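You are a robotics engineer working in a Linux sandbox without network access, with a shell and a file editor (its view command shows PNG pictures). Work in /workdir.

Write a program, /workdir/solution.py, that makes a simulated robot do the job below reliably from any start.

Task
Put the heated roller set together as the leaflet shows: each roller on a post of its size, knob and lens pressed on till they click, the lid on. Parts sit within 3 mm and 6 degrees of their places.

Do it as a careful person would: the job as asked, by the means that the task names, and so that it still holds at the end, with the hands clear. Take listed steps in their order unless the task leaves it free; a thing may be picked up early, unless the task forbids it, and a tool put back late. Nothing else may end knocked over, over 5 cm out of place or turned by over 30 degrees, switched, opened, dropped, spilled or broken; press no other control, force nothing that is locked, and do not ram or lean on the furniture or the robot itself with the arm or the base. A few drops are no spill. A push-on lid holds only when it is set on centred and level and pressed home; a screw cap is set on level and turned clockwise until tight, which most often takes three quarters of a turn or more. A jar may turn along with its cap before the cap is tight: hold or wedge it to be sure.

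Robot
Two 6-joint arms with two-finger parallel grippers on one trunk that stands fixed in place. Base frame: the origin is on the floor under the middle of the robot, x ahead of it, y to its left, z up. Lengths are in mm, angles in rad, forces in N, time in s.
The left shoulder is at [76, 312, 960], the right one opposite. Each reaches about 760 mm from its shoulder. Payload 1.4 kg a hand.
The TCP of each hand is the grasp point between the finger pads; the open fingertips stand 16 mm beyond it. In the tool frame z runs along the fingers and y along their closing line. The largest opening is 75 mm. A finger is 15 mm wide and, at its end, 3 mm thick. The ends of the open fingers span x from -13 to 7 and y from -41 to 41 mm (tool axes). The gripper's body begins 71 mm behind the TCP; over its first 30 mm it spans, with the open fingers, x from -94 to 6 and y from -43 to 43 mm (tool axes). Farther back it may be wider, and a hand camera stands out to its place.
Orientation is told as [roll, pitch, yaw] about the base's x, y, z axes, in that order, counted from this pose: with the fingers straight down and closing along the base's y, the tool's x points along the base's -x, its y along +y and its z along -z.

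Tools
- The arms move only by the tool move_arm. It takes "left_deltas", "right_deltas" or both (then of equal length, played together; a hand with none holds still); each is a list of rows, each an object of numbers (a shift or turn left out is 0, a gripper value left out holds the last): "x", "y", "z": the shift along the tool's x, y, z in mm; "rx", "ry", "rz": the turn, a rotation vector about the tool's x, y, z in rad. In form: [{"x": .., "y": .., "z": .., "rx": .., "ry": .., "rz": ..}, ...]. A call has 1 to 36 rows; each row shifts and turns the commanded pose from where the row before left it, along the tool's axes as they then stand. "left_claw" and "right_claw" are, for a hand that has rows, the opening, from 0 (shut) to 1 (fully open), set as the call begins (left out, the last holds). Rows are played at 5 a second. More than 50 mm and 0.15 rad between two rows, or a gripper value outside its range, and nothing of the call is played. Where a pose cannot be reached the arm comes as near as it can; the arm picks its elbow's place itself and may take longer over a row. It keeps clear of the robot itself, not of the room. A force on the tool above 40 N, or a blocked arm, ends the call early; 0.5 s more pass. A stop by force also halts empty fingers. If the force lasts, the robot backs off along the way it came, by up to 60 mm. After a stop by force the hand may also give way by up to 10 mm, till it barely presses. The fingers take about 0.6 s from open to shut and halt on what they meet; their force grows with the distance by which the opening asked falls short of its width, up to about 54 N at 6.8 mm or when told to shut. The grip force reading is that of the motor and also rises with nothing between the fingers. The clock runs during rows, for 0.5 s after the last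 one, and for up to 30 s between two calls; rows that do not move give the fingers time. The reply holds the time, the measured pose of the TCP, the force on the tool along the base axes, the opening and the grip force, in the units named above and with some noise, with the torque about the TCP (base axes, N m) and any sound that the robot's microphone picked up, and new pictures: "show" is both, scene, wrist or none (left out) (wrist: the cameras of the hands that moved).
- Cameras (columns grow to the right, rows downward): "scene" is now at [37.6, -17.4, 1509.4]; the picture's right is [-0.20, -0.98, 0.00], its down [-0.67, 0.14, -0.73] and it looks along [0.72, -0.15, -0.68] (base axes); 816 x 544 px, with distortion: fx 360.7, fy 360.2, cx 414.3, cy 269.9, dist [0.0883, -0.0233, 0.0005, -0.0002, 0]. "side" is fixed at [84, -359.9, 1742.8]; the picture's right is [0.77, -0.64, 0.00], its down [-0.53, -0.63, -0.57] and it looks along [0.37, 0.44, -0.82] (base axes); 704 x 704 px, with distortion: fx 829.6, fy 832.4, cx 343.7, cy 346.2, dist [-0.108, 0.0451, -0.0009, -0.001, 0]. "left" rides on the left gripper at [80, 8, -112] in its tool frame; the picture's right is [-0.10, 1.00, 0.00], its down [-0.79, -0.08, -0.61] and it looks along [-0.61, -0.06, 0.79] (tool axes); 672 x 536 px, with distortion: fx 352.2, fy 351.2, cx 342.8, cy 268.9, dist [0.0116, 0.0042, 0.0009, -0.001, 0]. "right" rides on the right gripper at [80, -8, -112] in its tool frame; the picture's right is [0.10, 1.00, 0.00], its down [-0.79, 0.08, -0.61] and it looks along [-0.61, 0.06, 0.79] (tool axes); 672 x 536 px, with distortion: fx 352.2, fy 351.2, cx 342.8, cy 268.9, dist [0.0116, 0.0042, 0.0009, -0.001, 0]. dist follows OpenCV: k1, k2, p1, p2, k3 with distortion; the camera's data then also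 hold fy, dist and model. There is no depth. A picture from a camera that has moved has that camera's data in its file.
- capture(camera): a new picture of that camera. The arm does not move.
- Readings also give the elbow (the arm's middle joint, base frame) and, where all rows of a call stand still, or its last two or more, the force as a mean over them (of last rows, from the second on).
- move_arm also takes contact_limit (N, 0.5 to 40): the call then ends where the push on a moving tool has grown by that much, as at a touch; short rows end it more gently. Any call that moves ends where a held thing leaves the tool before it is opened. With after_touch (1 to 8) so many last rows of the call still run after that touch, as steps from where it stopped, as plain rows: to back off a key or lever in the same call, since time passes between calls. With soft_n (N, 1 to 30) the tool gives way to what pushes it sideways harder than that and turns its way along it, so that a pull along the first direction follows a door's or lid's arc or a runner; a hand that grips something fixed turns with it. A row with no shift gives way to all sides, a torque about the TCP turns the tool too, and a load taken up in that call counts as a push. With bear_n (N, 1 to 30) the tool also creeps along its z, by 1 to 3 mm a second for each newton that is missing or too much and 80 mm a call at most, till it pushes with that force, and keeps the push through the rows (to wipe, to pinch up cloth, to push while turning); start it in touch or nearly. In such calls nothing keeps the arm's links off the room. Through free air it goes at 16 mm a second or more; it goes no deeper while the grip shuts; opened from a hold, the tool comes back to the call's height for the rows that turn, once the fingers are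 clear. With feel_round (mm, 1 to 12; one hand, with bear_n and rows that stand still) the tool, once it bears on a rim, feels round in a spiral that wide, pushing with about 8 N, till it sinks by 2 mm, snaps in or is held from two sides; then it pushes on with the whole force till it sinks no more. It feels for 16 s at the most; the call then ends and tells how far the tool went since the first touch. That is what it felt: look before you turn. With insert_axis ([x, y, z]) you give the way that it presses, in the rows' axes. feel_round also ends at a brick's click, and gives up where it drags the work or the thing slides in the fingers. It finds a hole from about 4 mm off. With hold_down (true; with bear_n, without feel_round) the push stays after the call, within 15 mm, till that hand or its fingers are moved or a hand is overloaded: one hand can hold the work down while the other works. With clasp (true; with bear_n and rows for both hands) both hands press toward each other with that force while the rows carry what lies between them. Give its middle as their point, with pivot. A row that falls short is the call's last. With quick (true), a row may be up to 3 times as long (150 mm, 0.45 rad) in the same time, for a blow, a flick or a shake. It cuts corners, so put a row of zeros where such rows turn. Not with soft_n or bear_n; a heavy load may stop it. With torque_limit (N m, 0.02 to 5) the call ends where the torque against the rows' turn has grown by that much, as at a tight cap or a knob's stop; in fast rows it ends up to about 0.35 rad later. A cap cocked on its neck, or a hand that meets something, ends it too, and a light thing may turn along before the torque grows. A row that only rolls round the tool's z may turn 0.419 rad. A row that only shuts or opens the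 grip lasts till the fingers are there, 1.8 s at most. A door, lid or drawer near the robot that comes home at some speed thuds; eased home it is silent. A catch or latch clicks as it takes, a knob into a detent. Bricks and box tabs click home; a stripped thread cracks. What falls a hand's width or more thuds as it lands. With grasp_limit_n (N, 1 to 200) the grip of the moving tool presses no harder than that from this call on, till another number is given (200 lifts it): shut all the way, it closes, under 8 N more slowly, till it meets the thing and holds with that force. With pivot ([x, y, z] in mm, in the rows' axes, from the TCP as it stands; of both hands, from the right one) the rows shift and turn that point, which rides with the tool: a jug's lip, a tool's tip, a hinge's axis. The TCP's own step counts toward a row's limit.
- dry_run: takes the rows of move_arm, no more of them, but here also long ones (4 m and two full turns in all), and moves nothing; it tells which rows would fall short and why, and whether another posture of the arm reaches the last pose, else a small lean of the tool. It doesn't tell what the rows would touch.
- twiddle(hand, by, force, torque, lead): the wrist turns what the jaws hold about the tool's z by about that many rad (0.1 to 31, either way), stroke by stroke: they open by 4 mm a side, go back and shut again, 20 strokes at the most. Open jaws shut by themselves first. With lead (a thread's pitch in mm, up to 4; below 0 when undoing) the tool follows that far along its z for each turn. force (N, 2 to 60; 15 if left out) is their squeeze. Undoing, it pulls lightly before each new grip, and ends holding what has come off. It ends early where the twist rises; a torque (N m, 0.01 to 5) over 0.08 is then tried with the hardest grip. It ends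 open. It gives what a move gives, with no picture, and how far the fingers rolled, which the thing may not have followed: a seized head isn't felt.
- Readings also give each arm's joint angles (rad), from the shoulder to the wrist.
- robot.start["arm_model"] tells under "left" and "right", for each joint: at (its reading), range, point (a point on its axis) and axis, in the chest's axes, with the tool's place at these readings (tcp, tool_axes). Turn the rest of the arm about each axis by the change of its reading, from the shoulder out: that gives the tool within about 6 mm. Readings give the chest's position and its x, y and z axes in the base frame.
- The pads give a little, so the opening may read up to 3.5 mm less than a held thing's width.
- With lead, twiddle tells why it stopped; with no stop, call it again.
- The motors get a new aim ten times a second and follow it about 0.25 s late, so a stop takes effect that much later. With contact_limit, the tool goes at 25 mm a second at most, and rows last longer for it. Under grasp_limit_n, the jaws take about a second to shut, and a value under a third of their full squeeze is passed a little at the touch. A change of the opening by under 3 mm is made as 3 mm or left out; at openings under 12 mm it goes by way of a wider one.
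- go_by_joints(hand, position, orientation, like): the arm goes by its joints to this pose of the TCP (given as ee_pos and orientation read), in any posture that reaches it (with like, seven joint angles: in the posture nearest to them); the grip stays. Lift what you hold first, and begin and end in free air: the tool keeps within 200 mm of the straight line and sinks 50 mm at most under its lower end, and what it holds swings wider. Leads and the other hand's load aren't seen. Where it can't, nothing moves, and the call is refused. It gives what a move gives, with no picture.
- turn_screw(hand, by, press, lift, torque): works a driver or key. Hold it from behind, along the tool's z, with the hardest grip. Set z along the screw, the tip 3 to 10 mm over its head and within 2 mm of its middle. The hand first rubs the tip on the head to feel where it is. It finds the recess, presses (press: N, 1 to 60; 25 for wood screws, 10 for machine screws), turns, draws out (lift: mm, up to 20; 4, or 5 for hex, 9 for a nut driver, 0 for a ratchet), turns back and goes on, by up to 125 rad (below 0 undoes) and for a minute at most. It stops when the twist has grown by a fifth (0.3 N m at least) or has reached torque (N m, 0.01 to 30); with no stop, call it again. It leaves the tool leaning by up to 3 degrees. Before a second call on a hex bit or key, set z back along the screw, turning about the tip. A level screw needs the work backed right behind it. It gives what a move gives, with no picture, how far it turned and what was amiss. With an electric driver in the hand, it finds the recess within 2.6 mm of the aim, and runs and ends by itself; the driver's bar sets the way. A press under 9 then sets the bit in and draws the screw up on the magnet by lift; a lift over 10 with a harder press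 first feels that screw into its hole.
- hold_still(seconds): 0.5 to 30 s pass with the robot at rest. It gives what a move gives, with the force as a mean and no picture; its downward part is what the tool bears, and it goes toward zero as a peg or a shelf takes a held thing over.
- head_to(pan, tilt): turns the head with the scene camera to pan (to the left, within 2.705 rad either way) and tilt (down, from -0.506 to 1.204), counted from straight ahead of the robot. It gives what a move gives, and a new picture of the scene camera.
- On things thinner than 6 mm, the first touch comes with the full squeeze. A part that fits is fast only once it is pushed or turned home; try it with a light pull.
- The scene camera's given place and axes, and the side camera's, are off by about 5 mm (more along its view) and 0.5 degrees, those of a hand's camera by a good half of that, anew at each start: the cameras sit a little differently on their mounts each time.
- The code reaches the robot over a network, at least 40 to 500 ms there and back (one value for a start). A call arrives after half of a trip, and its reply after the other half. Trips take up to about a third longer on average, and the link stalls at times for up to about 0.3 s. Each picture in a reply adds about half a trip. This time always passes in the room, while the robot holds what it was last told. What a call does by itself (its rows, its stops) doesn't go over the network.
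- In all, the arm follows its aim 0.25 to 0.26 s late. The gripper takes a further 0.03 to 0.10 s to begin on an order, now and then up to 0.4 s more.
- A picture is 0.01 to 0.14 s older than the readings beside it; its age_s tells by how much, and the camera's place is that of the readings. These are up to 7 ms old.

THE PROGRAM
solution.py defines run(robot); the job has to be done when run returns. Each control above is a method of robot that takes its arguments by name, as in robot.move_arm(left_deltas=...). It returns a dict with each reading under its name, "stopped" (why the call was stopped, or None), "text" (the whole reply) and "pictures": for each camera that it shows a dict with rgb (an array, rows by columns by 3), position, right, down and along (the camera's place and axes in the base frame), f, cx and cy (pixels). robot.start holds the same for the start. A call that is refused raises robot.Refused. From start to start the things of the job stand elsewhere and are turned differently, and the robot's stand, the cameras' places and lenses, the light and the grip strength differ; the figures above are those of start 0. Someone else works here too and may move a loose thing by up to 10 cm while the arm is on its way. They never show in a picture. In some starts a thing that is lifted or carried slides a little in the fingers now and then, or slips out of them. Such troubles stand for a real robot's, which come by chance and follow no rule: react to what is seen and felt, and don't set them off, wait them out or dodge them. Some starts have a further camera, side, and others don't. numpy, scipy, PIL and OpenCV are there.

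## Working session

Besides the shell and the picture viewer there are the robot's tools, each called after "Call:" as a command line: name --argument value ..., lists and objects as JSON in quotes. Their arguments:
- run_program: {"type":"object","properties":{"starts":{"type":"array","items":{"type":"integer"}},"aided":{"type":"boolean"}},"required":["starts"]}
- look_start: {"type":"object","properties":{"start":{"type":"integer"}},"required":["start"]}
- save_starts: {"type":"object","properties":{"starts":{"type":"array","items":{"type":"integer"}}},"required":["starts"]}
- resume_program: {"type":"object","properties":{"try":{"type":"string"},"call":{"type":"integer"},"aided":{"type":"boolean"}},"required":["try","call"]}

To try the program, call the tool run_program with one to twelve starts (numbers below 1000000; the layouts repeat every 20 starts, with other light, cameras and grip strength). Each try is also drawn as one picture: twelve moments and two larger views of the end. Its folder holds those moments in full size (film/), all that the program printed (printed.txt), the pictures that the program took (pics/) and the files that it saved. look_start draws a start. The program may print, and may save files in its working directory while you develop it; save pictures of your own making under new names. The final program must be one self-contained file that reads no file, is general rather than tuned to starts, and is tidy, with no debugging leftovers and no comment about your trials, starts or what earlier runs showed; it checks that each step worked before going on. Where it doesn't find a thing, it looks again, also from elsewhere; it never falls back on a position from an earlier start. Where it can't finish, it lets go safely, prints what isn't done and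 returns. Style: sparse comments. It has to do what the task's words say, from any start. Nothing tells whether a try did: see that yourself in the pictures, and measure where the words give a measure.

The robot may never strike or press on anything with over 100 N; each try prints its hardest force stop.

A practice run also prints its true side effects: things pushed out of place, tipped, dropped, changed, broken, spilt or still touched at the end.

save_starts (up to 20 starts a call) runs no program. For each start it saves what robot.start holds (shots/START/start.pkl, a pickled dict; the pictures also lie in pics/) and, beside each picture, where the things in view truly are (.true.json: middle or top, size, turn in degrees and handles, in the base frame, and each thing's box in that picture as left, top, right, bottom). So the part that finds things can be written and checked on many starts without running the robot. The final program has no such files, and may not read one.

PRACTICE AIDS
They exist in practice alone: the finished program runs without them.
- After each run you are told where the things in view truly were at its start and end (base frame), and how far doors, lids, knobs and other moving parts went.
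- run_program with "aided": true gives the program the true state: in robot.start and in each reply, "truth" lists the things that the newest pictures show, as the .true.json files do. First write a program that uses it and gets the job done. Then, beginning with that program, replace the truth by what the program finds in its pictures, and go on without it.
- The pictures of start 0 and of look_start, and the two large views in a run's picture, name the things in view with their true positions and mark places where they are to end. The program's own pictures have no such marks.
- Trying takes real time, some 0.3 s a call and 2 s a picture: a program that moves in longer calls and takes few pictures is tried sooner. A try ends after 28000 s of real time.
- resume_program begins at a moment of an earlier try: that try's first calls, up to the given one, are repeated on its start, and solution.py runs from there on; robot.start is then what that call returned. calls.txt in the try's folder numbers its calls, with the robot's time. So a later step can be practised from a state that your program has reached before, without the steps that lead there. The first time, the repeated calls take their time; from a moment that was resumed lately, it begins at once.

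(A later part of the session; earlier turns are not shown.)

```bash
cd /workdir; cat src/e_world.py src/f_bench.py
```

```text
class Frame:
    """A pose T on a parent frame, or on a base that the robot reports; with solids it is a thing."""

    def __init__(self, world, parent=None, T=np.eye(4), doubt=0., solids=(), name=''):
        self.parent, self.T, self.solids, self.name = parent, T, solids, name
        self.base = np.eye(4)
        self.known = True
        self.casts = []
        self.slot = slice(len(world.cov), len(world.cov) + 6)
        world.frames.append(self)
        world.cov = np.pad(world.cov, (0, 6))
        world.loosen(self, doubt)

    @property
    def pose(self):
        return (self.parent.pose if self.parent else self.base) @ self.T

    @property
    def at(self):
        return self.pose[:3, 3]


def spread(shift, angle):
    """Standard deviations for a frame; each may be one number or three, and angles are in degrees."""
    return np.r_[np.ones(3) * shift, np.ones(3) * angle * DEG]


class World:
    """Keeps all frames in one Kalman filter and fits them to the outlines in pictures."""

    def __init__(self):
        self.frames, self.cov = [], np.zeros((0, 0))
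        self.seen = {}

    def things(self):
        return [frame for frame in self.frames if frame.solids and frame.known]

    def loosen(self, frame, doubt):
        self.cov[frame.slot, frame.slot] += np.eye(6) * np.square(doubt)

    def put(self, frame, parent, T, doubt):
        frame.parent, frame.T, frame.known = parent, T, True
        self.cov[frame.slot] = self.cov[:, frame.slot] = 0
        self.loosen(frame, doubt)

    def relative(self, frame, other):
        """How the filter's state moves a frame against another, in the first one's axes."""
        A = np.zeros((6, len(self.cov)))
        back = inv(frame.pose)
        for link, sign in ((frame, 1), (other, -1)):
            while link:
                A[:, link.slot] += sign * adjoint(back @ link.pose)
                link = link.parent
        return A

    def doubt(self, frame, other):
        A = self.relative(frame, other)
        return np.sqrt(np.maximum(np.diag(A @ self.cov @ A.T), 0))

    def attach(self, frame, parent):
        F = np.eye(len(self.cov))
        F[frame.slot] = self.relative(frame, parent)
        self.cov = F @ self.cov @ F.T
        frame.parent, frame.T = parent, inv(parent.pose) @ frame.pose

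    def tell(self, frame, parent, T, doubt):
        """Takes in that a frame lies about at T on another."""
        error = inv(parent.pose @ T) @ frame.pose
        A = self.relative(frame, parent)
        gain = self.cov @ A.T @ np.linalg.inv(A @ self.cov @ A.T + np.diag(np.square(doubt)))
        self.step([each.T for each in self.frames], -gain @ np.r_[error[:3, 3], rotvec(error[:3, :3])])
        self.cov = self.cov - gain @ A @ self.cov

    def step(self, poses, change):
        for frame, T in zip(self.frames, poses):
            frame.T = T @ pose(change[frame.slot][:3], turn(change[frame.slot][3:]))

    def save(self):
        return [(frame.parent, frame.T, frame.known) for frame in self.frames], self.cov.copy()

    def restore(self, saved):
        for frame, state in zip(self.frames, saved[0]):
            frame.parent, frame.T, frame.known = state
        self.cov = saved[1].copy()

    def gradients(self, view, edges, things):
        """How far each edge moves across itself, in pixels, when its thing moves in its own axes."""
        camera = view.camera.pose
        local = place(inv(camera), edges.points)
        across = edges.normals * view.focal / local[:, 2:]
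        pull = np.c_[across, -(across * local[:, :2]).sum(1) / local[:, 2]] @ camera[:3, :3].T
        T = np.array([thing.pose for thing in things])[edges.owner]
        return np.hstack([np.einsum('ni,nij->nj', v, T[:, :3, :3])
                          for v in (pull, np.cross(edges.points - T[:, :3, 3], pull))])

    def fit(self, view, skip=()):
        """Draws the frames towards the picture, first by colour from afar and then by all edges."""
        things = [thing for thing in self.things() if thing not in skip]
        poses, change = [frame.T for frame in self.frames], np.zeros(len(self.cov))
        floor = np.diag(spread(.25, .2) ** 2)
        cov = self.cov
        for limit in (22, 13, 8, 5, 3, 2):
            edges = Edges(view, things, skip, 7 if limit > 3 else 4)
            if not len(edges.points):
                break
            links = [self.relative(thing, view.camera) for thing in things]
            J = self.gradients(view, edges, things)
            prior = np.array([A @ self.cov @ A.T for A in links])[edges.owner]
            reach = np.minimum(2 + 3.5 * np.sqrt(np.einsum('ni,nij,nj->n', J, prior, J)), limit)
            if limit > 5 and reach.max() < limit * .7:
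                continue
            offset, score = view.seek(edges, reach)
            score *= (score > .1) * (~np.isin(edges.colours, FAINT) | (reach < 5.5))
            A = np.vstack([links[k] for k in np.unique(edges.owner)])
            first = change
            for _ in range(4):
                H, pull = np.zeros((len(A), len(A))), np.zeros(len(A))
                for n, k in enumerate(np.unique(edges.owner)):
                    these, rows = edges.owner == k, slice(6 * n, 6 * n + 6)
                    miss = offset[these] - J[these] @ (links[k] @ (change - first))
                    weight = score[these] / (1 + (4 * miss / reach[these]) ** 2) / (reach[these] / 3) ** 2
                    own = J[these].T @ (J[these] * weight[:, None])
                    cap = np.linalg.inv(np.eye(6) + own @ floor)
                    H[rows, rows], pull[rows] = cap @ own, cap @ (J[these].T @ (weight * miss))
                gain = self.cov @ A.T @ np.linalg.inv(np.eye(len(A)) + H @ A @ self.cov @ A.T)
                change = gain @ (pull + H @ A @ change)
            self.step(poses, change)
            cov = self.cov - gain @ H @ A @ self.cov
        self.cov = (cov + cov.T) / 2
        self.seen = self.match(view, things, skip)

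    def match(self, view, things, others):
        """For each thing: how many of its telling edges are in view, and the share that is found in place."""
        edges = Edges(view, things, others)
        edges.keep(~np.isin(edges.colours, [*FAINT, 'white']))
        if not len(edges.points):
            return {}
        offset, score = view.seek(edges, np.full(len(edges.points), 2.5))
        found = (score > .1) & (abs(offset) < np.maximum(1.2, .5 * edges.scale))
        return {things[k]: ((edges.owner == k).sum(), found[edges.owner == k].mean()) for k in np.unique(edges.owner)}

    def missing(self):
        return [thing for thing, (count, share) in self.seen.items() if count >= 14 and share < .3]

    def found(self):
        return sum(count * share for count, share in self.seen.values())


class Hand(Arm):
    """An arm with the frames of its tool, camera and fingers as they truly lie."""

    def __init__(self, robot, side, world):
        self.world = world
        self.tool = Frame(world, doubt=spread(5, 3.5))
        self.fingers = [Frame(world, self.tool, solids=finger_shape(way)) for way in (-1, 1)]
        super().__init__(robot, side)
        mount = inv(self.reading) @ camera_pose(robot.start['pictures'][side])
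        self.camera = Frame(world, self.tool, mount, spread(2.5, .3))
        self.palm = Frame(world, self.tool, solids=palm_shape(mount[:3, 3]))
        self.pieces = [*self.fingers, self.palm]
        self.skins = [np.vstack([solid.skin(step) for solid, step in zip(piece.solids, steps)])
                      for piece, steps in zip(self.pieces, [(5, 10, 16), (5, 10, 16), (16, 25, 10, 14)])]
        self.looked, self.load = self.reading, None
        self.home = self.reading

    def read(self, reply):
        super().read(reply)
        self.tool.base = self.reading
        for finger, way in zip(self.fingers, (-1, 1)):
            finger.T = pose((0, way * self.opening / 2, 0))

    def points(self, opening):
        return np.vstack([skin + (0, way * opening / 2, 0) for skin, way in zip(self.skins, (-1, 1, 0))])

    def aim(self, T):
        """The reading at which the tool truly lies at T."""
        return T @ inv(self.tool.T)

    def drift(self):
        """The farther it has moved since, the less is known of the tool's error."""
        far, angle = apart(self.reading, self.looked)
        play = min(far + 200 * angle + .1, 1)
        self.world.loosen(self.tool, spread(.5 * play + .015 * far + 10 * angle, .15 * play + .002 * far + 1.2 * angle))
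        self.looked = self.reading


class Part(Frame):
    def __init__(self, world, name, solids, seat, grip, width):
        super().__init__(world, solids=solids, name=name)
        self.seat, self.grip, self.width = seat, grip, width
        self.known = self.done = False
        corners = np.vstack([solid.corners for solid in solids])
        self.height, self.half = corners[:, 2].max(), abs(corners[:, :2]).max(0)
        self.round = abs(self.half[0] - self.half[1]) < 1
        self.skin = np.vstack([solid.skin(max(6, solid.radius / 8)) for solid in solids])


def grid(span, step):
    line = np.arange(-(span // step), span // step + 1) * step
    return np.stack(np.meshgrid(line, line, [0.]), -1).reshape(-1, 3)


class Bench:
    """What stands where, as the cameras tell it."""

    def __init__(self, robot):
        self.robot = robot
        world = self.world = World()
        self.hands = self.left, self.right = [Hand(robot, side, world) for side in ('left', 'right')]
        self.head = Frame(world, doubt=spread(5, .5))
        self.table = Frame(world)
        self.heater = Frame(world, solids=heater_shape(), name='heater')
        self.heater.known = False
        self.parts = [Part(world, size + ' roller', roller_shape(size), vec(x, SIZES[size][6], DECK), (54, 2),
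                           2 * SIZES[size][1]) for size in SIZES for x in POST_ROWS]
        self.cup = Part(world, 'pin cup', cup_shape(), CUP_RING, (36, 4), 38)
        self.lens = Part(world, 'lens', lens_shape(), SOCKET, (13, 11), 14)
        self.knob = Part(world, 'knob', knob_shape(), SHAFT, (12, 10), 26)
        self.lid = Part(world, 'lid', lid_shape(), LID_SEAT, (84, 10), 68)
        self.parts += [self.cup, self.lens, self.knob, self.lid]

    def unseen(self, view):
        return [piece for hand in self.hands if hand.camera is not view.camera for piece in hand.pieces]

    def take_in(self, view):
        """Fits all to a picture, leaving out what is no longer where it was."""
        world, skip = self.world, self.unseen(view)
        saved = world.save()
        world.fit(view, skip)
        if world.missing() and max(world.doubt(view.camera, self.table)[3:]) > 0:
            first, found, seen = world.save(), world.found(), world.seen
            world.restore(saved)
            self.sweep(view)
            world.fit(view, skip)
            if world.found() < found:
                world.restore(first)
                world.seen = seen
        return view

    def sweep(self, view):
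        """Turns a camera till the colours fit best, where its error is too wide for the edges."""
        world, frame = self.world, view.camera.parent or view.camera
        things = [thing for thing in world.things() if self.rests(thing)]
        for span, step, depth in ((9, 1.5, 6), (1.5, .5, 3)):
            edges = Edges(view, things, [t for t in world.things() if t not in things], 12).tinted()
            if len(edges.points) < 10:
                return
            line = np.arange(-span, span + .1, step) * DEG
            turns = np.tile(np.eye(4), (len(line) ** 3, 1, 1))
            turns[:, :3, :3] = Rotation.from_rotvec(np.stack(np.meshgrid(line, line, line), -1).reshape(-1, 3)).as_matrix()
            best = view.likeness(edges, frame.pose @ turns @ inv(frame.pose), depth).argmax()
            frame.T = frame.T @ inv(turns[best])

    def rests(self, thing):
        return thing.parent in (self.table, self.heater)

    def find_heater(self, view):
        """Two of its ring marks give a guess at its place and height; the fit tells which guess holds."""
        world, eye = self.world, view.camera.at
        rings = [(size[0], vec(x, size[6], DECK), size[5] - 3) for size in SIZES.values() for x in POST_ROWS]
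        rays = {colour: [ray / -ray[2] for ray in view.blobs(colour) if ray[2] < -.1] for colour, _, _ in rings}
        guesses = []
        for (one, a, _), (other, b, _) in itertools.combinations(rings, 2):
            for ra, rb in itertools.product(rays[one], rays[other]):
                drop = norm(b - a) / (norm(rb - ra) + 1e-9)
                if one != other and 90 < drop < 600:
                    T = upright((0, 0, 0), np.arctan2(*(rb - ra)[1::-1]) - np.arctan2(*(b - a)[1::-1]))
                    guesses.append(shifted(T, eye + drop * ra - place(T, a)))
        if not guesses:
            return False
        guesses, score = np.array(guesses), 0
        around = np.array([turn(UP * k * np.pi / 4)[0] for k in range(8)])
        for colour, middle, radius in rings:
            for kind, r, weight in ((colour, radius, 1), ('white', radius + 10, .25)):
                points = np.einsum('mij,nj->mni', guesses[:, :3, :3], middle + r * around) + guesses[:, None, :3, 3]
                share = view.sample(cv2.GaussianBlur(view.share(kind), (0, 0), 2), view.project(points))
                score = score + weight * np.sqrt(share.mean(1))
        saved, best = world.save(), (.55, None)
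        for T in guesses[np.argsort(-score)[:6]]:
            world.put(self.table, None, pose(UP * T[2, 3]), spread(UP * 40, 0))
            world.put(self.heater, self.table, shifted(T, -UP * T[2, 3]), spread((40, 40, 0), UP * 10))
            world.fit(view, self.unseen(view))
            count, share = world.seen.get(self.heater, (0, 0))
            if count > 40 and share > best[0]:
                best = share, world.save()
            world.restore(saved)
            if best[0] > .8:
                break
        world.restore(best[1] or saved)
        return self.heater.known

    def find(self, part, view):
        """Looks for a part that stands on the table."""
        world, eye = self.world, view.camera.at
        saved, others = world.save(), [thing for thing in world.things() if thing is not part]
        depth = max(2.5, part.half[0] / 10)
        guesses = []
        for ray in (view.blobs(part.solids[0].colour) if part.round else view.blobs('violet', 200)):
            foot = eye + ray * (self.table.at[2] + part.height / 2 - eye[2]) / ray[2] - UP * part.height / 2
            if ray[2] > -.1 or not self.within_reach(foot):
                continue
            shifts = grid(part.height * .7 + 6, depth * 1.2)
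            shifts = shifts[self.gap(foot + shifts + UP * 8, others) > part.half[0] - 4]
            moves = np.tile(np.eye(4), (len(shifts), 1, 1))
            moves[:, :3, 3] = shifts
            for yaw in [0] if part.round else np.arange(-90, 90, 7.5) * DEG:
                world.put(part, self.table, inv(self.table.pose) @ upright(foot, yaw), 0)
                edges = Edges(view, [part], spacing=5 if part.round else 10).tinted()
                if len(moves) and len(edges.points) > 5:
                    score = view.likeness(edges, moves, depth) / max(len(edges.points), .6 * edges.whole[0])
                    guesses.append((score.max(), shifted(part.T, shifts[score.argmax()])))
        best = (.5, None, None)
        for score, T in sorted(guesses, key=lambda guess: -guess[0])[:4]:
            world.restore(saved)
            if score < .2 or best[0] > .8:
                break
            world.put(part, self.table, T, spread((5, 5, .5), 0 if part.round else UP * 6))
            world.fit(view, others)
            count, share = world.seen.get(part, (0, 0))
            share *= min(1, count / (.5 * Edges(view, [part]).tinted().points.shape[0] + 1))
            if count >= 8 and share > best[0]:
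                best = share, world.save()
        world.restore(best[1] or saved)
        return best[1] is not None

    def within_reach(self, point):
        return min(norm(point - hand.pivots[1]) for hand in self.hands) < 790

    def gap(self, points, things):
        """About how far each point is from the nearest of the things."""
        gaps = np.full(len(points), 60.)
        for thing in things:
            local = place(inv(thing.pose), points)
            for solid in thing.solids:
                near = np.linalg.norm(local - solid.middle, axis=1) < solid.radius + 60
                gaps[near] = np.minimum(gaps[near], solid.gap(local[near]))
        return gaps
```

```bash
cd /workdir; cat src/g_job.py src/z_dev.py dev/mk.sh dev/t4.py dev/off.py dev/m.py dev/calls.py dev/o1.py
```

```text
class Job(Bench):
    def look(self, hand, reply=None):
        """Fits the world to a picture of this hand's camera, from a reply or a new one."""
        reply = reply or hand.play([], 2, show='wrist')
        for each in self.hands:
            each.read(reply)
        hand.drift()
        view = View(reply['pictures'][hand.side], hand.camera)
        if self.heater.known:
            self.take_in(view)
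            dev_look(self, hand, view, reply)  #dev
        return view

    def clearance(self, hand, T, opening, ignore=()):
        things = [thing for thing in self.world.things() if self.rests(thing) and thing not in ignore]
        points = place(T, hand.points(opening))
        return min(self.gap(points, things).min(), points[:, 2].min() - self.table.at[2] + 3)

    def safe_lift(self, hand, goal):
        """How high the tool has to pass on its way to the goal."""
        points = hand.points(hand.opening)
        if hand.load:
            points = np.vstack([points, place(hand.load.T, hand.load.skin)])
        first, height = hand.tool.pose, -np.inf
        boxes = [place(thing.pose, solid.corners) for thing in self.world.things() if self.rests(thing)
                 for solid in thing.solids]
        for share in np.linspace(0, 1, int(apart(first, goal)[0] / 25) + 3):
            T = between(first, goal, share)
            cloud = place(T, points)
            for box in boxes:
                over = ((cloud[:, :2] > box[:, :2].min(0) - 15) & (cloud[:, :2] < box[:, :2].max(0) + 15)).all(1)
                if over.any():
                    height = max(height, T[2, 3] + box[:, 2].max() + 18 - cloud[over, 2].min())
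        return height

    def travel(self, hand, goal, **options):
        """Up, across and down."""
        first = hand.tool.pose
        height = self.safe_lift(hand, goal)
        ways = [shifted(T, UP * (height - T[2, 3])) for T in (first, goal) if T[2, 3] < height - 1]
        return hand.move(*[hand.aim(T) for T in (*ways, goal)], **options)

    def survey(self):
        hand = self.left
        view = self.look(hand, hand.move(pose((370, 130, 1010), tool_axes(24 * DEG, -12 * DEG)), rest=3, show='wrist'))
        if not self.find_heater(view):
            raise Trouble('the heater was not found')
        for part in self.parts:
            self.find(part, view)
        print('found', [(part.name, part.at) for part in self.parts if part.known], self.heater.at)  #dev

    def hold(self, part, foot, lean, azimuth):
        """The tool's pose with the pads round the part, which stands at foot."""
        R = tool_axes(lean, azimuth)
        return pose(foot + UP * part.grip[0] - R[:, 2] * part.grip[1], R)

    def best_hold(self, hand, part, foot, lean, opening, rise, yaw=None):
        radial = np.arctan2(*(foot - hand.pivots[1])[1::-1])
        if yaw is None:
            azimuths = radial + vec(0, 10, -10, 20, -20, 30, -30, 45, -45, 60, -60) * DEG
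        else:
            azimuths = [radial + (yaw - radial + np.pi / 2) % np.pi - np.pi / 2]
        best = (-np.inf, None)
        for azimuth in azimuths:
            T = self.hold(part, foot, lean, azimuth)
            room = min(self.clearance(hand, T, opening, [part]), 6)
            worth = room - abs(azimuth - radial)
            if room > 0 and worth > best[0] and all(hand.reaches(hand.aim(shifted(T, UP * z))) for z in (0, rise)):
                best = worth, azimuth
        return best

    def plan(self, hand, part, foot, yaw):
        """The lean and the two azimuths that leave most room for taking the part to foot."""
        best = (-np.inf, None)
        for lean in np.arange(20, 53, 4) * DEG:
            there = self.best_hold(hand, part, foot, lean, part.width + 6, 75, None if part.round else yaw)
            if there[1] is not None:
                here = self.best_hold(hand, part, part.at, lean, self.wide(part), 110, None if part.round else heading(part.pose))
                worth = here[0] + there[0] - 2 * lean
                if worth > best[0]:
                    best = worth, (lean, here[1], there[1])
        print('plan', part.name, hand.side, best[0], best[1] and np.array(best[1]) / DEG)  #dev
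        return best[1]

    def wide(self, part):
        return min(part.width + 22, 75)

    def pick(self, hand, part, lean, azimuth):
        world = self.world
        goal = lambda: self.hold(part, part.at, lean, azimuth if part.round else azimuth + (heading(part.pose) - azimuth + np.pi / 2) % np.pi - np.pi / 2)
        over = part.height + 30 - (goal()[2, 3] - part.at[2])
        self.look(hand, self.travel(hand, shifted(goal(), UP * over), rest=3, show='wrist', **hand.claw(self.wide(part))))
        hand.move(hand.aim(shifted(goal(), UP * (over - 8))))
        self.look(hand, hand.move(hand.aim(goal()), step=10, rest=3, show='wrist'))
        for _ in range(3):
            miss = goal()[:3, 3] - hand.tool.at
            print('  grasp miss', miss, rotvec(hand.tool.pose[:3, :3].T @ goal()[:3, :3]) / DEG)  #dev
            if norm(miss) < 2:
                break
            hand.move(hand.aim(goal()))
        hand.grip(0, rest=6)
        print('  opening', hand.opening, hand.force)  #dev
        if not part.width - 5 < hand.opening < part.width + 2:
            raise Trouble(f'the {part.name} is not in the grip')
        world.attach(part, hand.tool)
        hand.load = part
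        world.loosen(part, spread(1, 1.5))
        before = part.T  #dev
        self.look(hand, hand.move(hand.aim(shifted(hand.tool.pose, UP * 25)), step=10, rest=3, show='wrist'))
        print('  held', part.T[:3, 3], before[:3, 3], part.T[:3, 2] * 57, before[:3, 2] * 57, world.doubt(part, hand.tool) * [1, 1, 1, 57, 57, 57], hand.opening)  #dev

    def carry_pose(self, hand, part, foot, azimuth):
        """The tool's pose at which the held part stands upright at foot."""
        T = hand.tool.pose
        R = swing(part.pose[:3, 2], UP) @ T[:3, :3]
        R = turn(UP * (azimuth - np.arctan2(-R[0, 1], R[1, 1]))) @ R
        return pose(foot - R @ part.T[:3, 3], R)

    def set_down(self, hand, part, seat, azimuth, entry):
        foot = lambda z: place(self.heater.pose, seat) + UP * z
        goal = lambda z: hand.aim(self.carry_pose(hand, part, foot(z), azimuth))
        self.look(hand, self.travel(hand, self.carry_pose(hand, part, foot(entry + 20), azimuth), rest=3, show='wrist'))
        print('  hover', part.at - foot(entry + 20), part.pose[:2, 2] * 57, part.T[:3, 3])  #dev
        self.look(hand, hand.move(goal(entry + 6), step=8, rest=3, show='wrist'))
        for _ in range(5):
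            miss = foot(entry + 4) - part.at
            print('  align', -miss, part.pose[:2, 2] * 57, part.T[:3, 3], self.world.doubt(part, self.heater)[:3])  #dev
            if norm(miss[:2]) < 1:
                break
            self.look(hand, hand.nudge(part.at, miss * (1, 1, 0), show='wrist'))
        hand.nudge(part.at, foot(entry - 5) - part.at)
        print('  entered', part.at - foot(0), hand.force)  #dev
        for z in np.arange(entry - 12, -8, -10):
            hand.move(goal(z), step=6, learn=False)
            print('  down', z, part.at - foot(0), part.pose[:2, 2] * 57, hand.force)  #dev
        self.look(hand)
        print('  seated', part.at - foot(0), part.pose[:2, 2] * 57, hand.force)  #dev

    def release(self, hand, part, parent):
        hand.bear(vec(0, 0, 0))
        hand.grip(part.width + 7)
        self.world.attach(part, parent)
        self.world.loosen(part, spread(1, 1.5))
        hand.load = None
        self.look(hand, hand.move(hand.aim(shifted(hand.tool.pose, UP * 45)), step=10, rest=3, show='wrist'))
        print('  released', part.T[:3, 3] - part.seat, part.T[:2, 2] * 57)  #dev




import pickle as _pk, time as _tm, traceback as _tb
class _Log:
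    def __init__(s, robot):
        s._r = robot; s.start = robot.start; s.Refused = robot.Refused; s.calls = []
        s._f = open('calls.pkl', 'wb'); s._put(('start', {}, robot.start))
    def _put(s, x):
        r = dict(x[2]); pics = {}
        for k, p in r.get('pictures', {}).items():
            pics[k] = dict(p, rgb=cv2.imencode('.png', p['rgb'])[1])
        r['pictures'] = pics; _pk.dump((x[0], x[1], r), s._f); s._f.flush()
    def __getattr__(s, n):
        def f(**k):
            r = getattr(s._r, n)(**k); s.calls.append(n); s._put((n, k, r)); s.last = r
            if r.get('stopped'): print('   #%d STOPPED' % len(s.calls), r['stopped'])
            for l in r['text'].split('\n'):
                if l.startswith(('sound', 'heard', 'micro')): print('   #%d' % len(s.calls), l)
            return r
        return f
_run = run
def run(robot):
    np.set_printoptions(precision=1, suppress=True, linewidth=200)
    _run(_Log(robot))



def dev_look(B,H,v,reply):
    n=len(B.robot.calls);rgb=reply['pictures'][H.side if H else 'scene']['rgb']
    im=np.ascontiguousarray(rgb[:,:,::-1]);im=cv2.resize(im,None,fx=1.5,fy=1.5,interpolation=cv2.INTER_CUBIC)
    sk=B.unseen(v);e=Edges(v,[t for t in B.world.things() if t not in sk],sk)
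    if len(e.points):
        o,s=v.seek(e,np.full(len(e.points),2.5))
        for u,oo,ss in zip(e.pixels,o,s):cv2.circle(im,tuple(((u+.5)*1.5-.5).round().astype(int).tolist()),1,(0,255,0) if ss>.1 and abs(oo)<1.2 else (0,0,255),-1)
    cv2.imwrite('o%03d.jpg'%n,im)
    with open('states.pkl','ab') as f:_pk.dump((n,H.side if H else 'scene',[(fr.name,fr.known,fr.pose,B.world.frames.index(fr.parent) if fr.parent else -1) for fr in B.world.frames]),f)
    print('    look #%d'%n,H.side[0] if H else 's',H.tool.T[:3,3] if H else '',rotvec(H.tool.T[:3,:3])/DEG if H else '',' '.join(f'{t.name[:3]}:{c}/{s:.1f}' for t,(c,s) in B.world.seen.items() if t.name))
#!/bin/sh
cd /workdir; cat src/[a-y]_*.py $1 src/z_dev.py > solution.py; python3 -m py_compile solution.py
def run(robot):
    J=Job(robot);J.survey();L,R=J.hands
    part=J.parts[5]
    J.pick(L,part,45*DEG,-35*DEG)
    L.move(L.aim(pose([440,60,960],tool_axes(45*DEG,-10*DEG))))
    R.move(pose([380,-200,980],tool_axes(50*DEG,50*DEG)),pose([400,-90,950],tool_axes(55*DEG,90*DEG)))
    J.look(R)
    L.move(L.aim(pose([440,60,1010],tool_axes(60*DEG,-10*DEG))))
    J.look(R)
    L.move(L.aim(pose([430,10,1010],tool_axes(85*DEG,-70*DEG))))
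    J.look(R)
    R.move(pose([400,-70,930],tool_axes(75*DEG,90*DEG)))
    J.look(R)
    L.move(L.aim(pose([440,60,960],tool_axes(45*DEG,-10*DEG))))
import sys,os,pickle,glob,time
sys.path.insert(0,'/workdir/dev')
from mont import mont
from calls import load
for f in sorted(glob.glob('/workdir/src/[a-y]_*.py')):exec(compile(open(f).read(),f,'exec'))
np.set_printoptions(precision=1,suppress=True,linewidth=200)
class Fake:
    def __init__(s,start):s.start=start
def draw(B,v,rgb,S=2,rot=False):
    im=cv2.resize(rgb[:,:,::-1],None,fx=S,fy=S,interpolation=cv2.INTER_CUBIC)
    sk=B.unseen(v);e=Edges(v,[t for t in B.world.things() if t not in sk],sk)
    if len(e.points):
        o,s=v.seek(e,np.full(len(e.points),2.5))
        for u,oo,ss in zip(e.pixels,o,s):cv2.circle(im,tuple(((u+.5)*S-.5).round().astype(int).tolist()),1,(0,255,0) if ss>.1 and abs(oo)<1.2 else (0,0,255),-1)
    return im
def seen(B):return ' '.join(f'{t.name[:3]}{t.name[-1:]}:{c}/{s:.1f}' for t,(c,s) in B.world.seen.items())
import sys,cv2
sys.path.insert(0,'/workdir/dev')
from mont import mont
d=sys.argv[1];ns=sys.argv[2:]
ims=[cv2.imread(f'/workdir/runs/{d}/o{int(n):03d}.jpg') for n in ns]
ims=[i[:600,110:900] if i.shape[1]==1008 else i[::-1,::-1] for i in ims]
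mont(ims,'/workdir/v/a.jpg',2,True,ns)
import pickle,cv2
def load(path,pics=True):
    f=open(path,'rb');L=[]
    while True:
        try:n,k,r=pickle.load(f)
        except EOFError:return L
        if pics:
            for p in r['pictures'].values():p['rgb']=cv2.imdecode(p['rgb'],1)
        L.append((n,k,r))
from off import *
s=int(sys.argv[1]);L=pickle.load(open(f'../runs/005_start{s}/log.pkl','rb'))
B=Bench(Fake(pickle.load(open(f'../shots/{s}/start.pkl','rb'))));W=B.world;ims={};out=[]
for i,(n,h,r) in enumerate(L):
    t=time.time()
    for H in B.hands:H.read(r)
    H=getattr(B,h);H.drift();v=View(r['pictures'][h],H.camera)
    if not B.heater.known:print('heater',B.find_heater(v))
    else:B.take_in(v)
    for p in B.parts:
        if not p.known and B.heater.known and B.find(p,v):print('found',p.name,p.at)
    W.seen=W.match(v,[t for t in W.things() if t not in B.unseen(v)],B.unseen(v))
    print(i,round(time.time()-t,1),H.tool.T[:3,3],rotvec(H.tool.T[:3,:3])/DEG,H.camera.T[:3,3],seen(B))
    ims[i]=draw(B,v,r['pictures'][h]['rgb']);out.append((h,r,H.camera.pose,H.tool.pose))
print(B.heater.at,heading(B.heater.pose)/DEG)
for p in B.parts:print(p.name,place(inv(B.heater.pose),p.at)+[638,160,748],heading(inv(B.heater.pose)@p.pose)/DEG)
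mont([ims[int(i)][:760] for i in sys.argv[2:]],'../v/a.jpg',1,True)
```

View /workdir/start0/pics/000_scene.png

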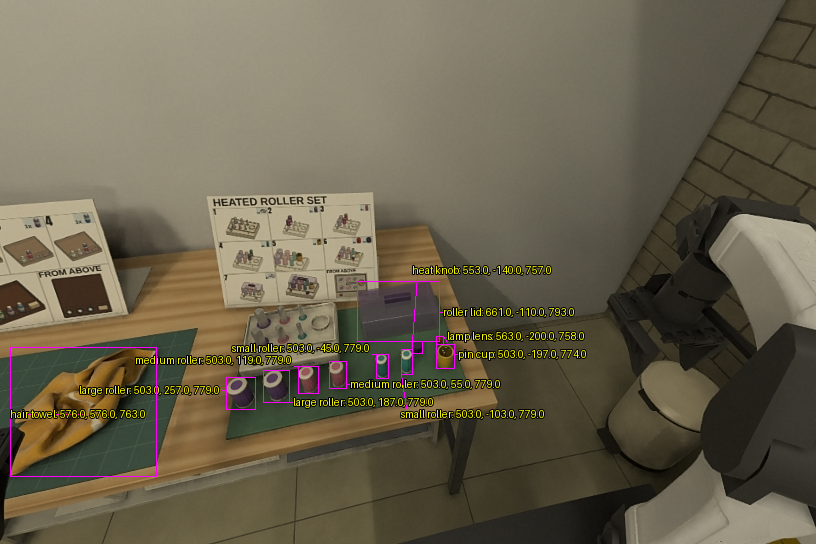

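View /workdir/start0/pics/000_side.png

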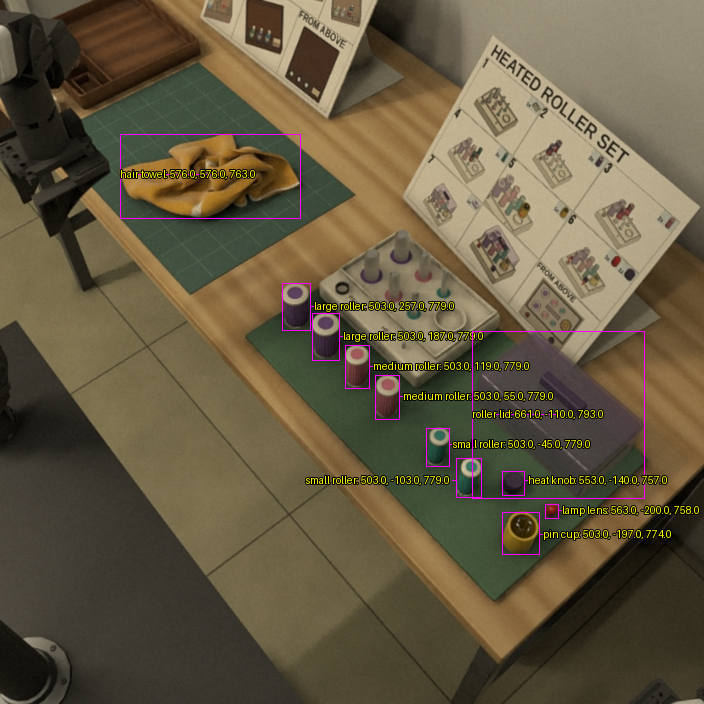

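```bash
cd /workdir; ls runs/009_start3 runs/009_start3/*/ | head -80; cat runs/009_start3/printed.txt | cut -c1-220 | head -120; cat start0/pics/000_scene.true.json 2>/dev/null | head -c 3000; ls shots/0 shots/0/pics
```

```text
runs/009_start3:
calls.pkl
calls.txt
film
film.png
o002.jpg
o004.jpg
o006.jpg
o007.jpg
o008.jpg
o009.jpg
o010.jpg
o017.jpg
o020.jpg
o021.jpg
o023.jpg
o027.jpg
o028.jpg
o029.jpg
o030.jpg
o031.jpg
o032.jpg
o033.jpg
o034.jpg
o041.jpg
o044.jpg
o045.jpg
o047.jpg
o050.jpg
o051.jpg
o052.jpg
o053.jpg
o056.jpg
o065.jpg
pics
printed.txt
solution.py
states.pkl

runs/009_start3/film/:
00_0s.png
01_15s.png
02_28s.png
03_40s.png
04_59s.png
05_70s.png
06_87s.png
07_100s.png
08_121s.png
09_136s.png
10_152s.png
11_171s.png

runs/009_start3/pics/:
000_left.json
000_left.png
000_right.json
000_right.png
000_scene.json
000_scene.png
000_side.json
000_side.png
001_left.json
001_left.png
003_left.json
003_left.png
006_left.json
006_left.png
009_left.json
009_left.png
010_left.json
010_left.png
012_left.json
012_left.png
013_left.json
013_left.png
014_left.json
014_left.png
023_left.json
023_left.png
found [('large roller', array([499. , 264.2, 740.3])), ('large roller', array([501.3, 194. , 740.3])), ('medium roller', array([503. , 125.7, 740.4])), ('medium roller', array([505.1,  61.2, 740.3])), ('small roller', ar
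plan large roller left 10.324483918085443 [48.  -6.4 -6.8]
    look #2 l [ 3.5  4.2 -4.9] [-3.5 -2.   2.1] hea:91/0.6 lar:126/0.8 lar:109/0.8 med:81/0.8 lid:55/0.5
    look #4 l [ 2.9  4.5 -4.8] [-3.3 -2.   2.3] hea:15/0.3 lar:145/0.6 lar:120/0.5 med:63/0.3 lid:61/0.6
  grasp miss [-0.2  0.  -1.3] [-0.4  0.2 -0.2]
  opening 36.0 [-0.6 -0.2  1.6]
    look #6 l [ 3.9  4.3 -4.3] [-3.4 -1.9  2.4] hea:30/0.2 lar:134/0.6 lar:118/0.8 med:60/0.7 lid:55/0.6
  held [40.9  0.1 38.7] [41.2  0.  38.6] [-41.7  -0.  -38.9] [-42.5  -0.2 -38. ] [0.6 0.3 0.3 0.3 0.3 1.3] 36.0
    look #7 l [ 3.8  7.1 -2.1] [-3.2 -1.9  2.3] hea:14/0.9 lar:134/0.5
  hover [-0.6  5.9 -1.3] [ 0.2 -0. ] [40.8  0.2 38.8]
    look #8 l [ 3.1  7.1 -2.7] [-3.3 -2.   2.2] hea:41/0.9 lar:134/0.5
  align [-2.3  2.2  1.2] [0.4 0.1] [40.8  0.2 38.9] [0.5 0.4 0.4]
    look #9 l [ 3.7  7.7 -2.8] [-3.4 -2.   2.3] hea:52/0.8 lar:134/0.5
  align [-2.8 -0.9 -1.3] [0.6 0.4] [40.8  0.2 38.9] [0.4 0.4 0.3]
    look #10 l [ 3.9  7.1 -2.9] [-3.4 -2.   2.2] hea:42/0.9 lar:134/0.6
  align [ 0.1 -0.6 -0.3] [-0.2  0.3] [40.8  0.2 39. ] [0.4 0.3 0.3]
  entered [-0.   0.3 44.3] [-1.6  0.4  0.3]
  down 38 [ 0.1 -1.  41.2] [0.1 0.2] [ 4.6 -0.3 -0.1]
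  down 28 [ 0.   0.2 28.1] [-0.1 -0.1] [-0.4 -0.   0.7]
  down 18 [-0.3  0.2 20. ] [-0.1 -0.1] [0.3 0.1 0.6]
  down 8 [-0.3  0.  10.2] [ 0.  -0.1] [0.4 0.1 1. ]
  down -2 [ 0.  -0.1  0.2] [ 0.1 -0.2] [-0.   0.3  1.1]
    look #17 l [ 3.9  6.9 -3.3] [-3.4 -2.1  2.1] hea:76/0.9 lar:97/0.5
  seated [-0.3 -0.2  0.4] [ 0.1 -0.1] [-0.6  0.4  2.2]
    look #20 l [ 5.2  6.4 -2.2] [-3.4 -2.   2.2] hea:43/0.9 lar:101/1.0
  released [-0.2  0.   0.5] [-1.1  0.3]
plan small roller left 9.892354602146769 [ 52.  -53.5 -15.4]
    look #21 l [0.6 4.  4.4] [-3.8 -1.5  2.8] sma:99/1.0 sma:64/0.9 pin:70/0.9 kno:25/1.0 lid:142/0.6
    look #23 l [0.6 2.  3.5] [-3.7 -1.1  2.9] sma:122/0.6 sma:144/0.6 pin:67/0.9 kno:28/0.4 lid:117/0.7
  grasp miss [ 2.3  1.  -2.4] [-0.4 -0.4 -0.3]
  grasp miss [-0.9  1.7 -3.2] [ 0.1  0.6 -0. ]
  grasp miss [-1.   0.6 -0.6] [ 0.2  0.2 -0.1]
  opening 22.8 [-1.6  0.7  2.1]
    look #27 l [2.3 1.1 3.7] [-3.6 -1.2  3.1] sma:107/0.5 sma:102/0.6 pin:68/0.9 kno:27/1.0 lid:156/0.8
  held [43.7 -0.1 34.5] [43.6 -0.6 34.5] [-44.3   0.2 -35.9] [-45.    0.1 -35. ] [0.4 0.4 0.3 0.6 0.4 1.4] 22.8
    look #28 l [ 3.1  3.3 -3. ] [-3.8 -2.9  2.2] lar:33/0.9 sma:108/0.5 lid:47/0.6
  hover [-1.8  6.9  1.4] [-1.7  1.2] [43.7 -0.1 34.5]
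    look #29 l [ 3.7  6.3 -2.3] [-4.  -3.1  2.1] lar:55/1.0 sma:108/0.5 lid:60/0.6
  align [-0.2  5.3 -0. ] [0.1 0.1] [43.6 -0.1 34.6] [0.4 0.4 0.3]
    look #30 l [ 3.6  7.2 -2.7] [-4.2 -3.1  2.1] lar:44/1.0 sma:108/0.5 lid:63/0.7
  align [-1.1  0.9  0.2] [0.2 0.9] [43.5 -0.1 34.6] [0.4 0.4 0.3]
    look #31 l [ 3.7  7.1 -2.6] [-4.2 -3.   2.1] lar:42/0.9 sma:108/0.5 lid:65/0.8
  align [-1.3 -1.   0.3] [0.2 1.1] [43.5 -0.1 34.7] [0.4 0.4 0.3]
    look #32 l [ 3.8  6.5 -2.4] [-4.1 -3.   2.1] lar:36/0.9 sma:108/0.5 lid:63/0.8
  align [ 1.1 -1.5  2.3] [-0.4  1.2] [43.4 -0.1 34.7] [0.4 0.4 0.3]
    look #33 l [ 3.4  6.4 -2.5] [-4.1 -2.9  2. ] lar:38/0.9 sma:108/0.5 lid:63/0.8
  align [ 0.8 -1.1  2. ] [-0.3  1.1] [43.4 -0.1 34.7] [0.3 0.3 0.3]
    look #34 l [ 3.4  6.5 -2.4] [-4.  -2.8  1.9] lar:40/0.9 sma:108/0.5 lid:60/0.9
  entered [-0.6 -0.2 44.9] [-3.3  0.9  0.2]
  down 38 [ 1.4  0.4 42.4] [-0.2  0. ] [ 5.2 -0.9 -0.4]
  down 28 [ 0.5  0.2 28.3] [-0.1 -0.1] [-1.4  0.2  0.9]
  down 18 [ 0.3  0.3 20.6] [ 0.  -0.2] [ 0.4 -0.   1.2]
  down 8 [ 0.2 -0.5 15.4] [-0.1 -0. ] [-1.2  0.7  2.6]
  down -2 [ 0.2 -0.4 11.8] [-0.2 -0. ] [-2.8  1.3  4.5]
    look #41 l [ 2.4  7.2 -2.8] [-3.9 -2.6  1.9] hea:31/0.7 lar:68/0.7 sma:108/0.6 lid:53/0.8
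  seated [ 0.5  0.2 12.7] [-0.1 -0. ] [-2.9  1.1  4.3]
    look #44 l [ 4.4  6.6 -1.1] [-3.9 -2.6  2. ] lar:40/0.9 sma:94/0.5 lid:62/0.8
  released [ 0.5  0.4 13.7] [-0.9  0.3]
plan pin cup left -inf None
plan knob left 3.1042792924555416 [ 52.  -32.8 -22.2]
    look #45 l [1.7 0.4 2.8] [-2.5 -2.8  2.6] sma:10/1.0 pin:102/0.6 len:32/0.8 kno:69/0.7 lid:136/0.7
    look #47 l [2.1 0.1 1.7] [-2.7 -2.8  2.8] sma:108/0.7 pin:95/0.6 len:12/0.8 kno:70/0.3 lid:78/0.8
  grasp miss [-0.   0.5 -2.5] [ 0.3  0.4 -0.2]
  grasp miss [ 1.4  0.8 -0.8] [-0.3  0.1  0.1]
  opening 24.4 [-4.3  3.3  1.2]
    look #50 l [2.7 0.5 2.7] [-3.1 -1.9  2.6] sma:66/0.9 pin:99/0.6 len:31/0.7 kno:46/0.3 lid:121/0.6
  held [11.8  0.5 18.2] [11.4  1.4 18.5] [-45.3  -0.3 -34.7] [-44.9  -0.3 -35.1] [1.  0.8 0.4 1.2 1.3 1.5] 24.4
    look #51 l [ 2.5  4.4 -2.5] [-3.6 -2.4  2.5] hea:110/0.8 lar:60/0.3 lar:25/0.9 med:83/1.0 med:65/1.0 sma:59/0.3 kno:45/0.8 lid:139/0.6
  hover [1.7 7.8 6.1] [ 2.4 -1.4] [10.6  0.3 18.9]
    look #52 l [ 1.2  6.3 -3. ] [-4.  -2.4  2.6] hea:33/0.1 lar:29/1.0 lar:67/0.7 med:147/0.9 med:92/0.7 sma:35/0.5 kno:32/0.8 lid:108/0.3
  align [ 1.   4.  -0.8] [ 0.4 -0.6] [10.6  0.2 19. ] [0.9 0.6 0.2]
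    look #53 l [ 0.8  6.4 -3. ] [-4.  -2.2  2.6] hea:38/0.2 lar:27/1.0 lar:58/0.1 med:146/0.7 med:110/0.6 sma:39/0.4 kno:29/0.8 lid:107/0.3
  align [ 0.3  0.1 -0.1] [ 0.7 -0. ] [10.5  0.2 19. ] [0.9 0.6 0.2]
  entered [ 0.5 -0.8  5.4] [-0.1  0.6  1.6]
  down -2 [1.7 0.9 0.3] [-0.3  0.3] [-0.1  0.2  2.2]
    look #56 l [ 0.2  5.6 -3.5] [-3.6 -2.2  2.6] hea:23/0.0 lar:68/0.3 med:160/1.0 med:114/0.8 sma:31/0.5 kno:21/0.4 lid:27/0.8
  seated [1.3 0.  1.2] [-0.2  0.4] [-0.4  0.4  2.4]
bear 5 [1.4 1.1 0.6] [-0.8  0.1  3.7]
bear 10 [ 1.1  2.9 -0.9] [-0.8  0.3  8.1]
   #59 STOPPED stopped in row 8 (left hand): the arm was blocked; the commanded pose is now the measured one
bear 15 [2.3 1.7 1. ] [-2.4  0.9 14.1]
   #60 STOPPED stopped in row 22 (left hand): the arm was blocked; the commanded pose is now the measured one
   #60 heard: snap
bear 20 [ 3.1  1.6 -0.9] [-3.   0.3 17.9]
   #61 STOPPED stopped in row 27 (left hand): the arm was blocked; the commanded pose is now the measured one
bear 25 [ 1.9  2.4 -2.3] [-7.5  2.2 24.4]
   #62 STOPPED stopped in row 32 (left hand): the arm was blocked; the commanded pose is now the measured one
bear 30 [ 0.6  2.9 -2.3] [-6.1  2.5 28.9]
    look #65 l [ 0.8  3.4 -4.4] [-3.6 -2.4  2.4] hea:30/0.1 lar:33/0.9 lar:60/0.8 med:119/1.0 med:100/0.7 sma:44/0.4 kno:17/0.6 lid:115/0.6
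  released [-1.2  1.7 -3.4] [-5.3  0.6]
shots/0:
pics
start.pkl

shots/0/pics:
000_left.json
000_left.png
000_left.true.json
000_right.json
000_right.png
000_right.true.json
000_scene.json
000_scene.png
000_scene.true.json
000_side.json
000_side.png
000_side.true.json
```

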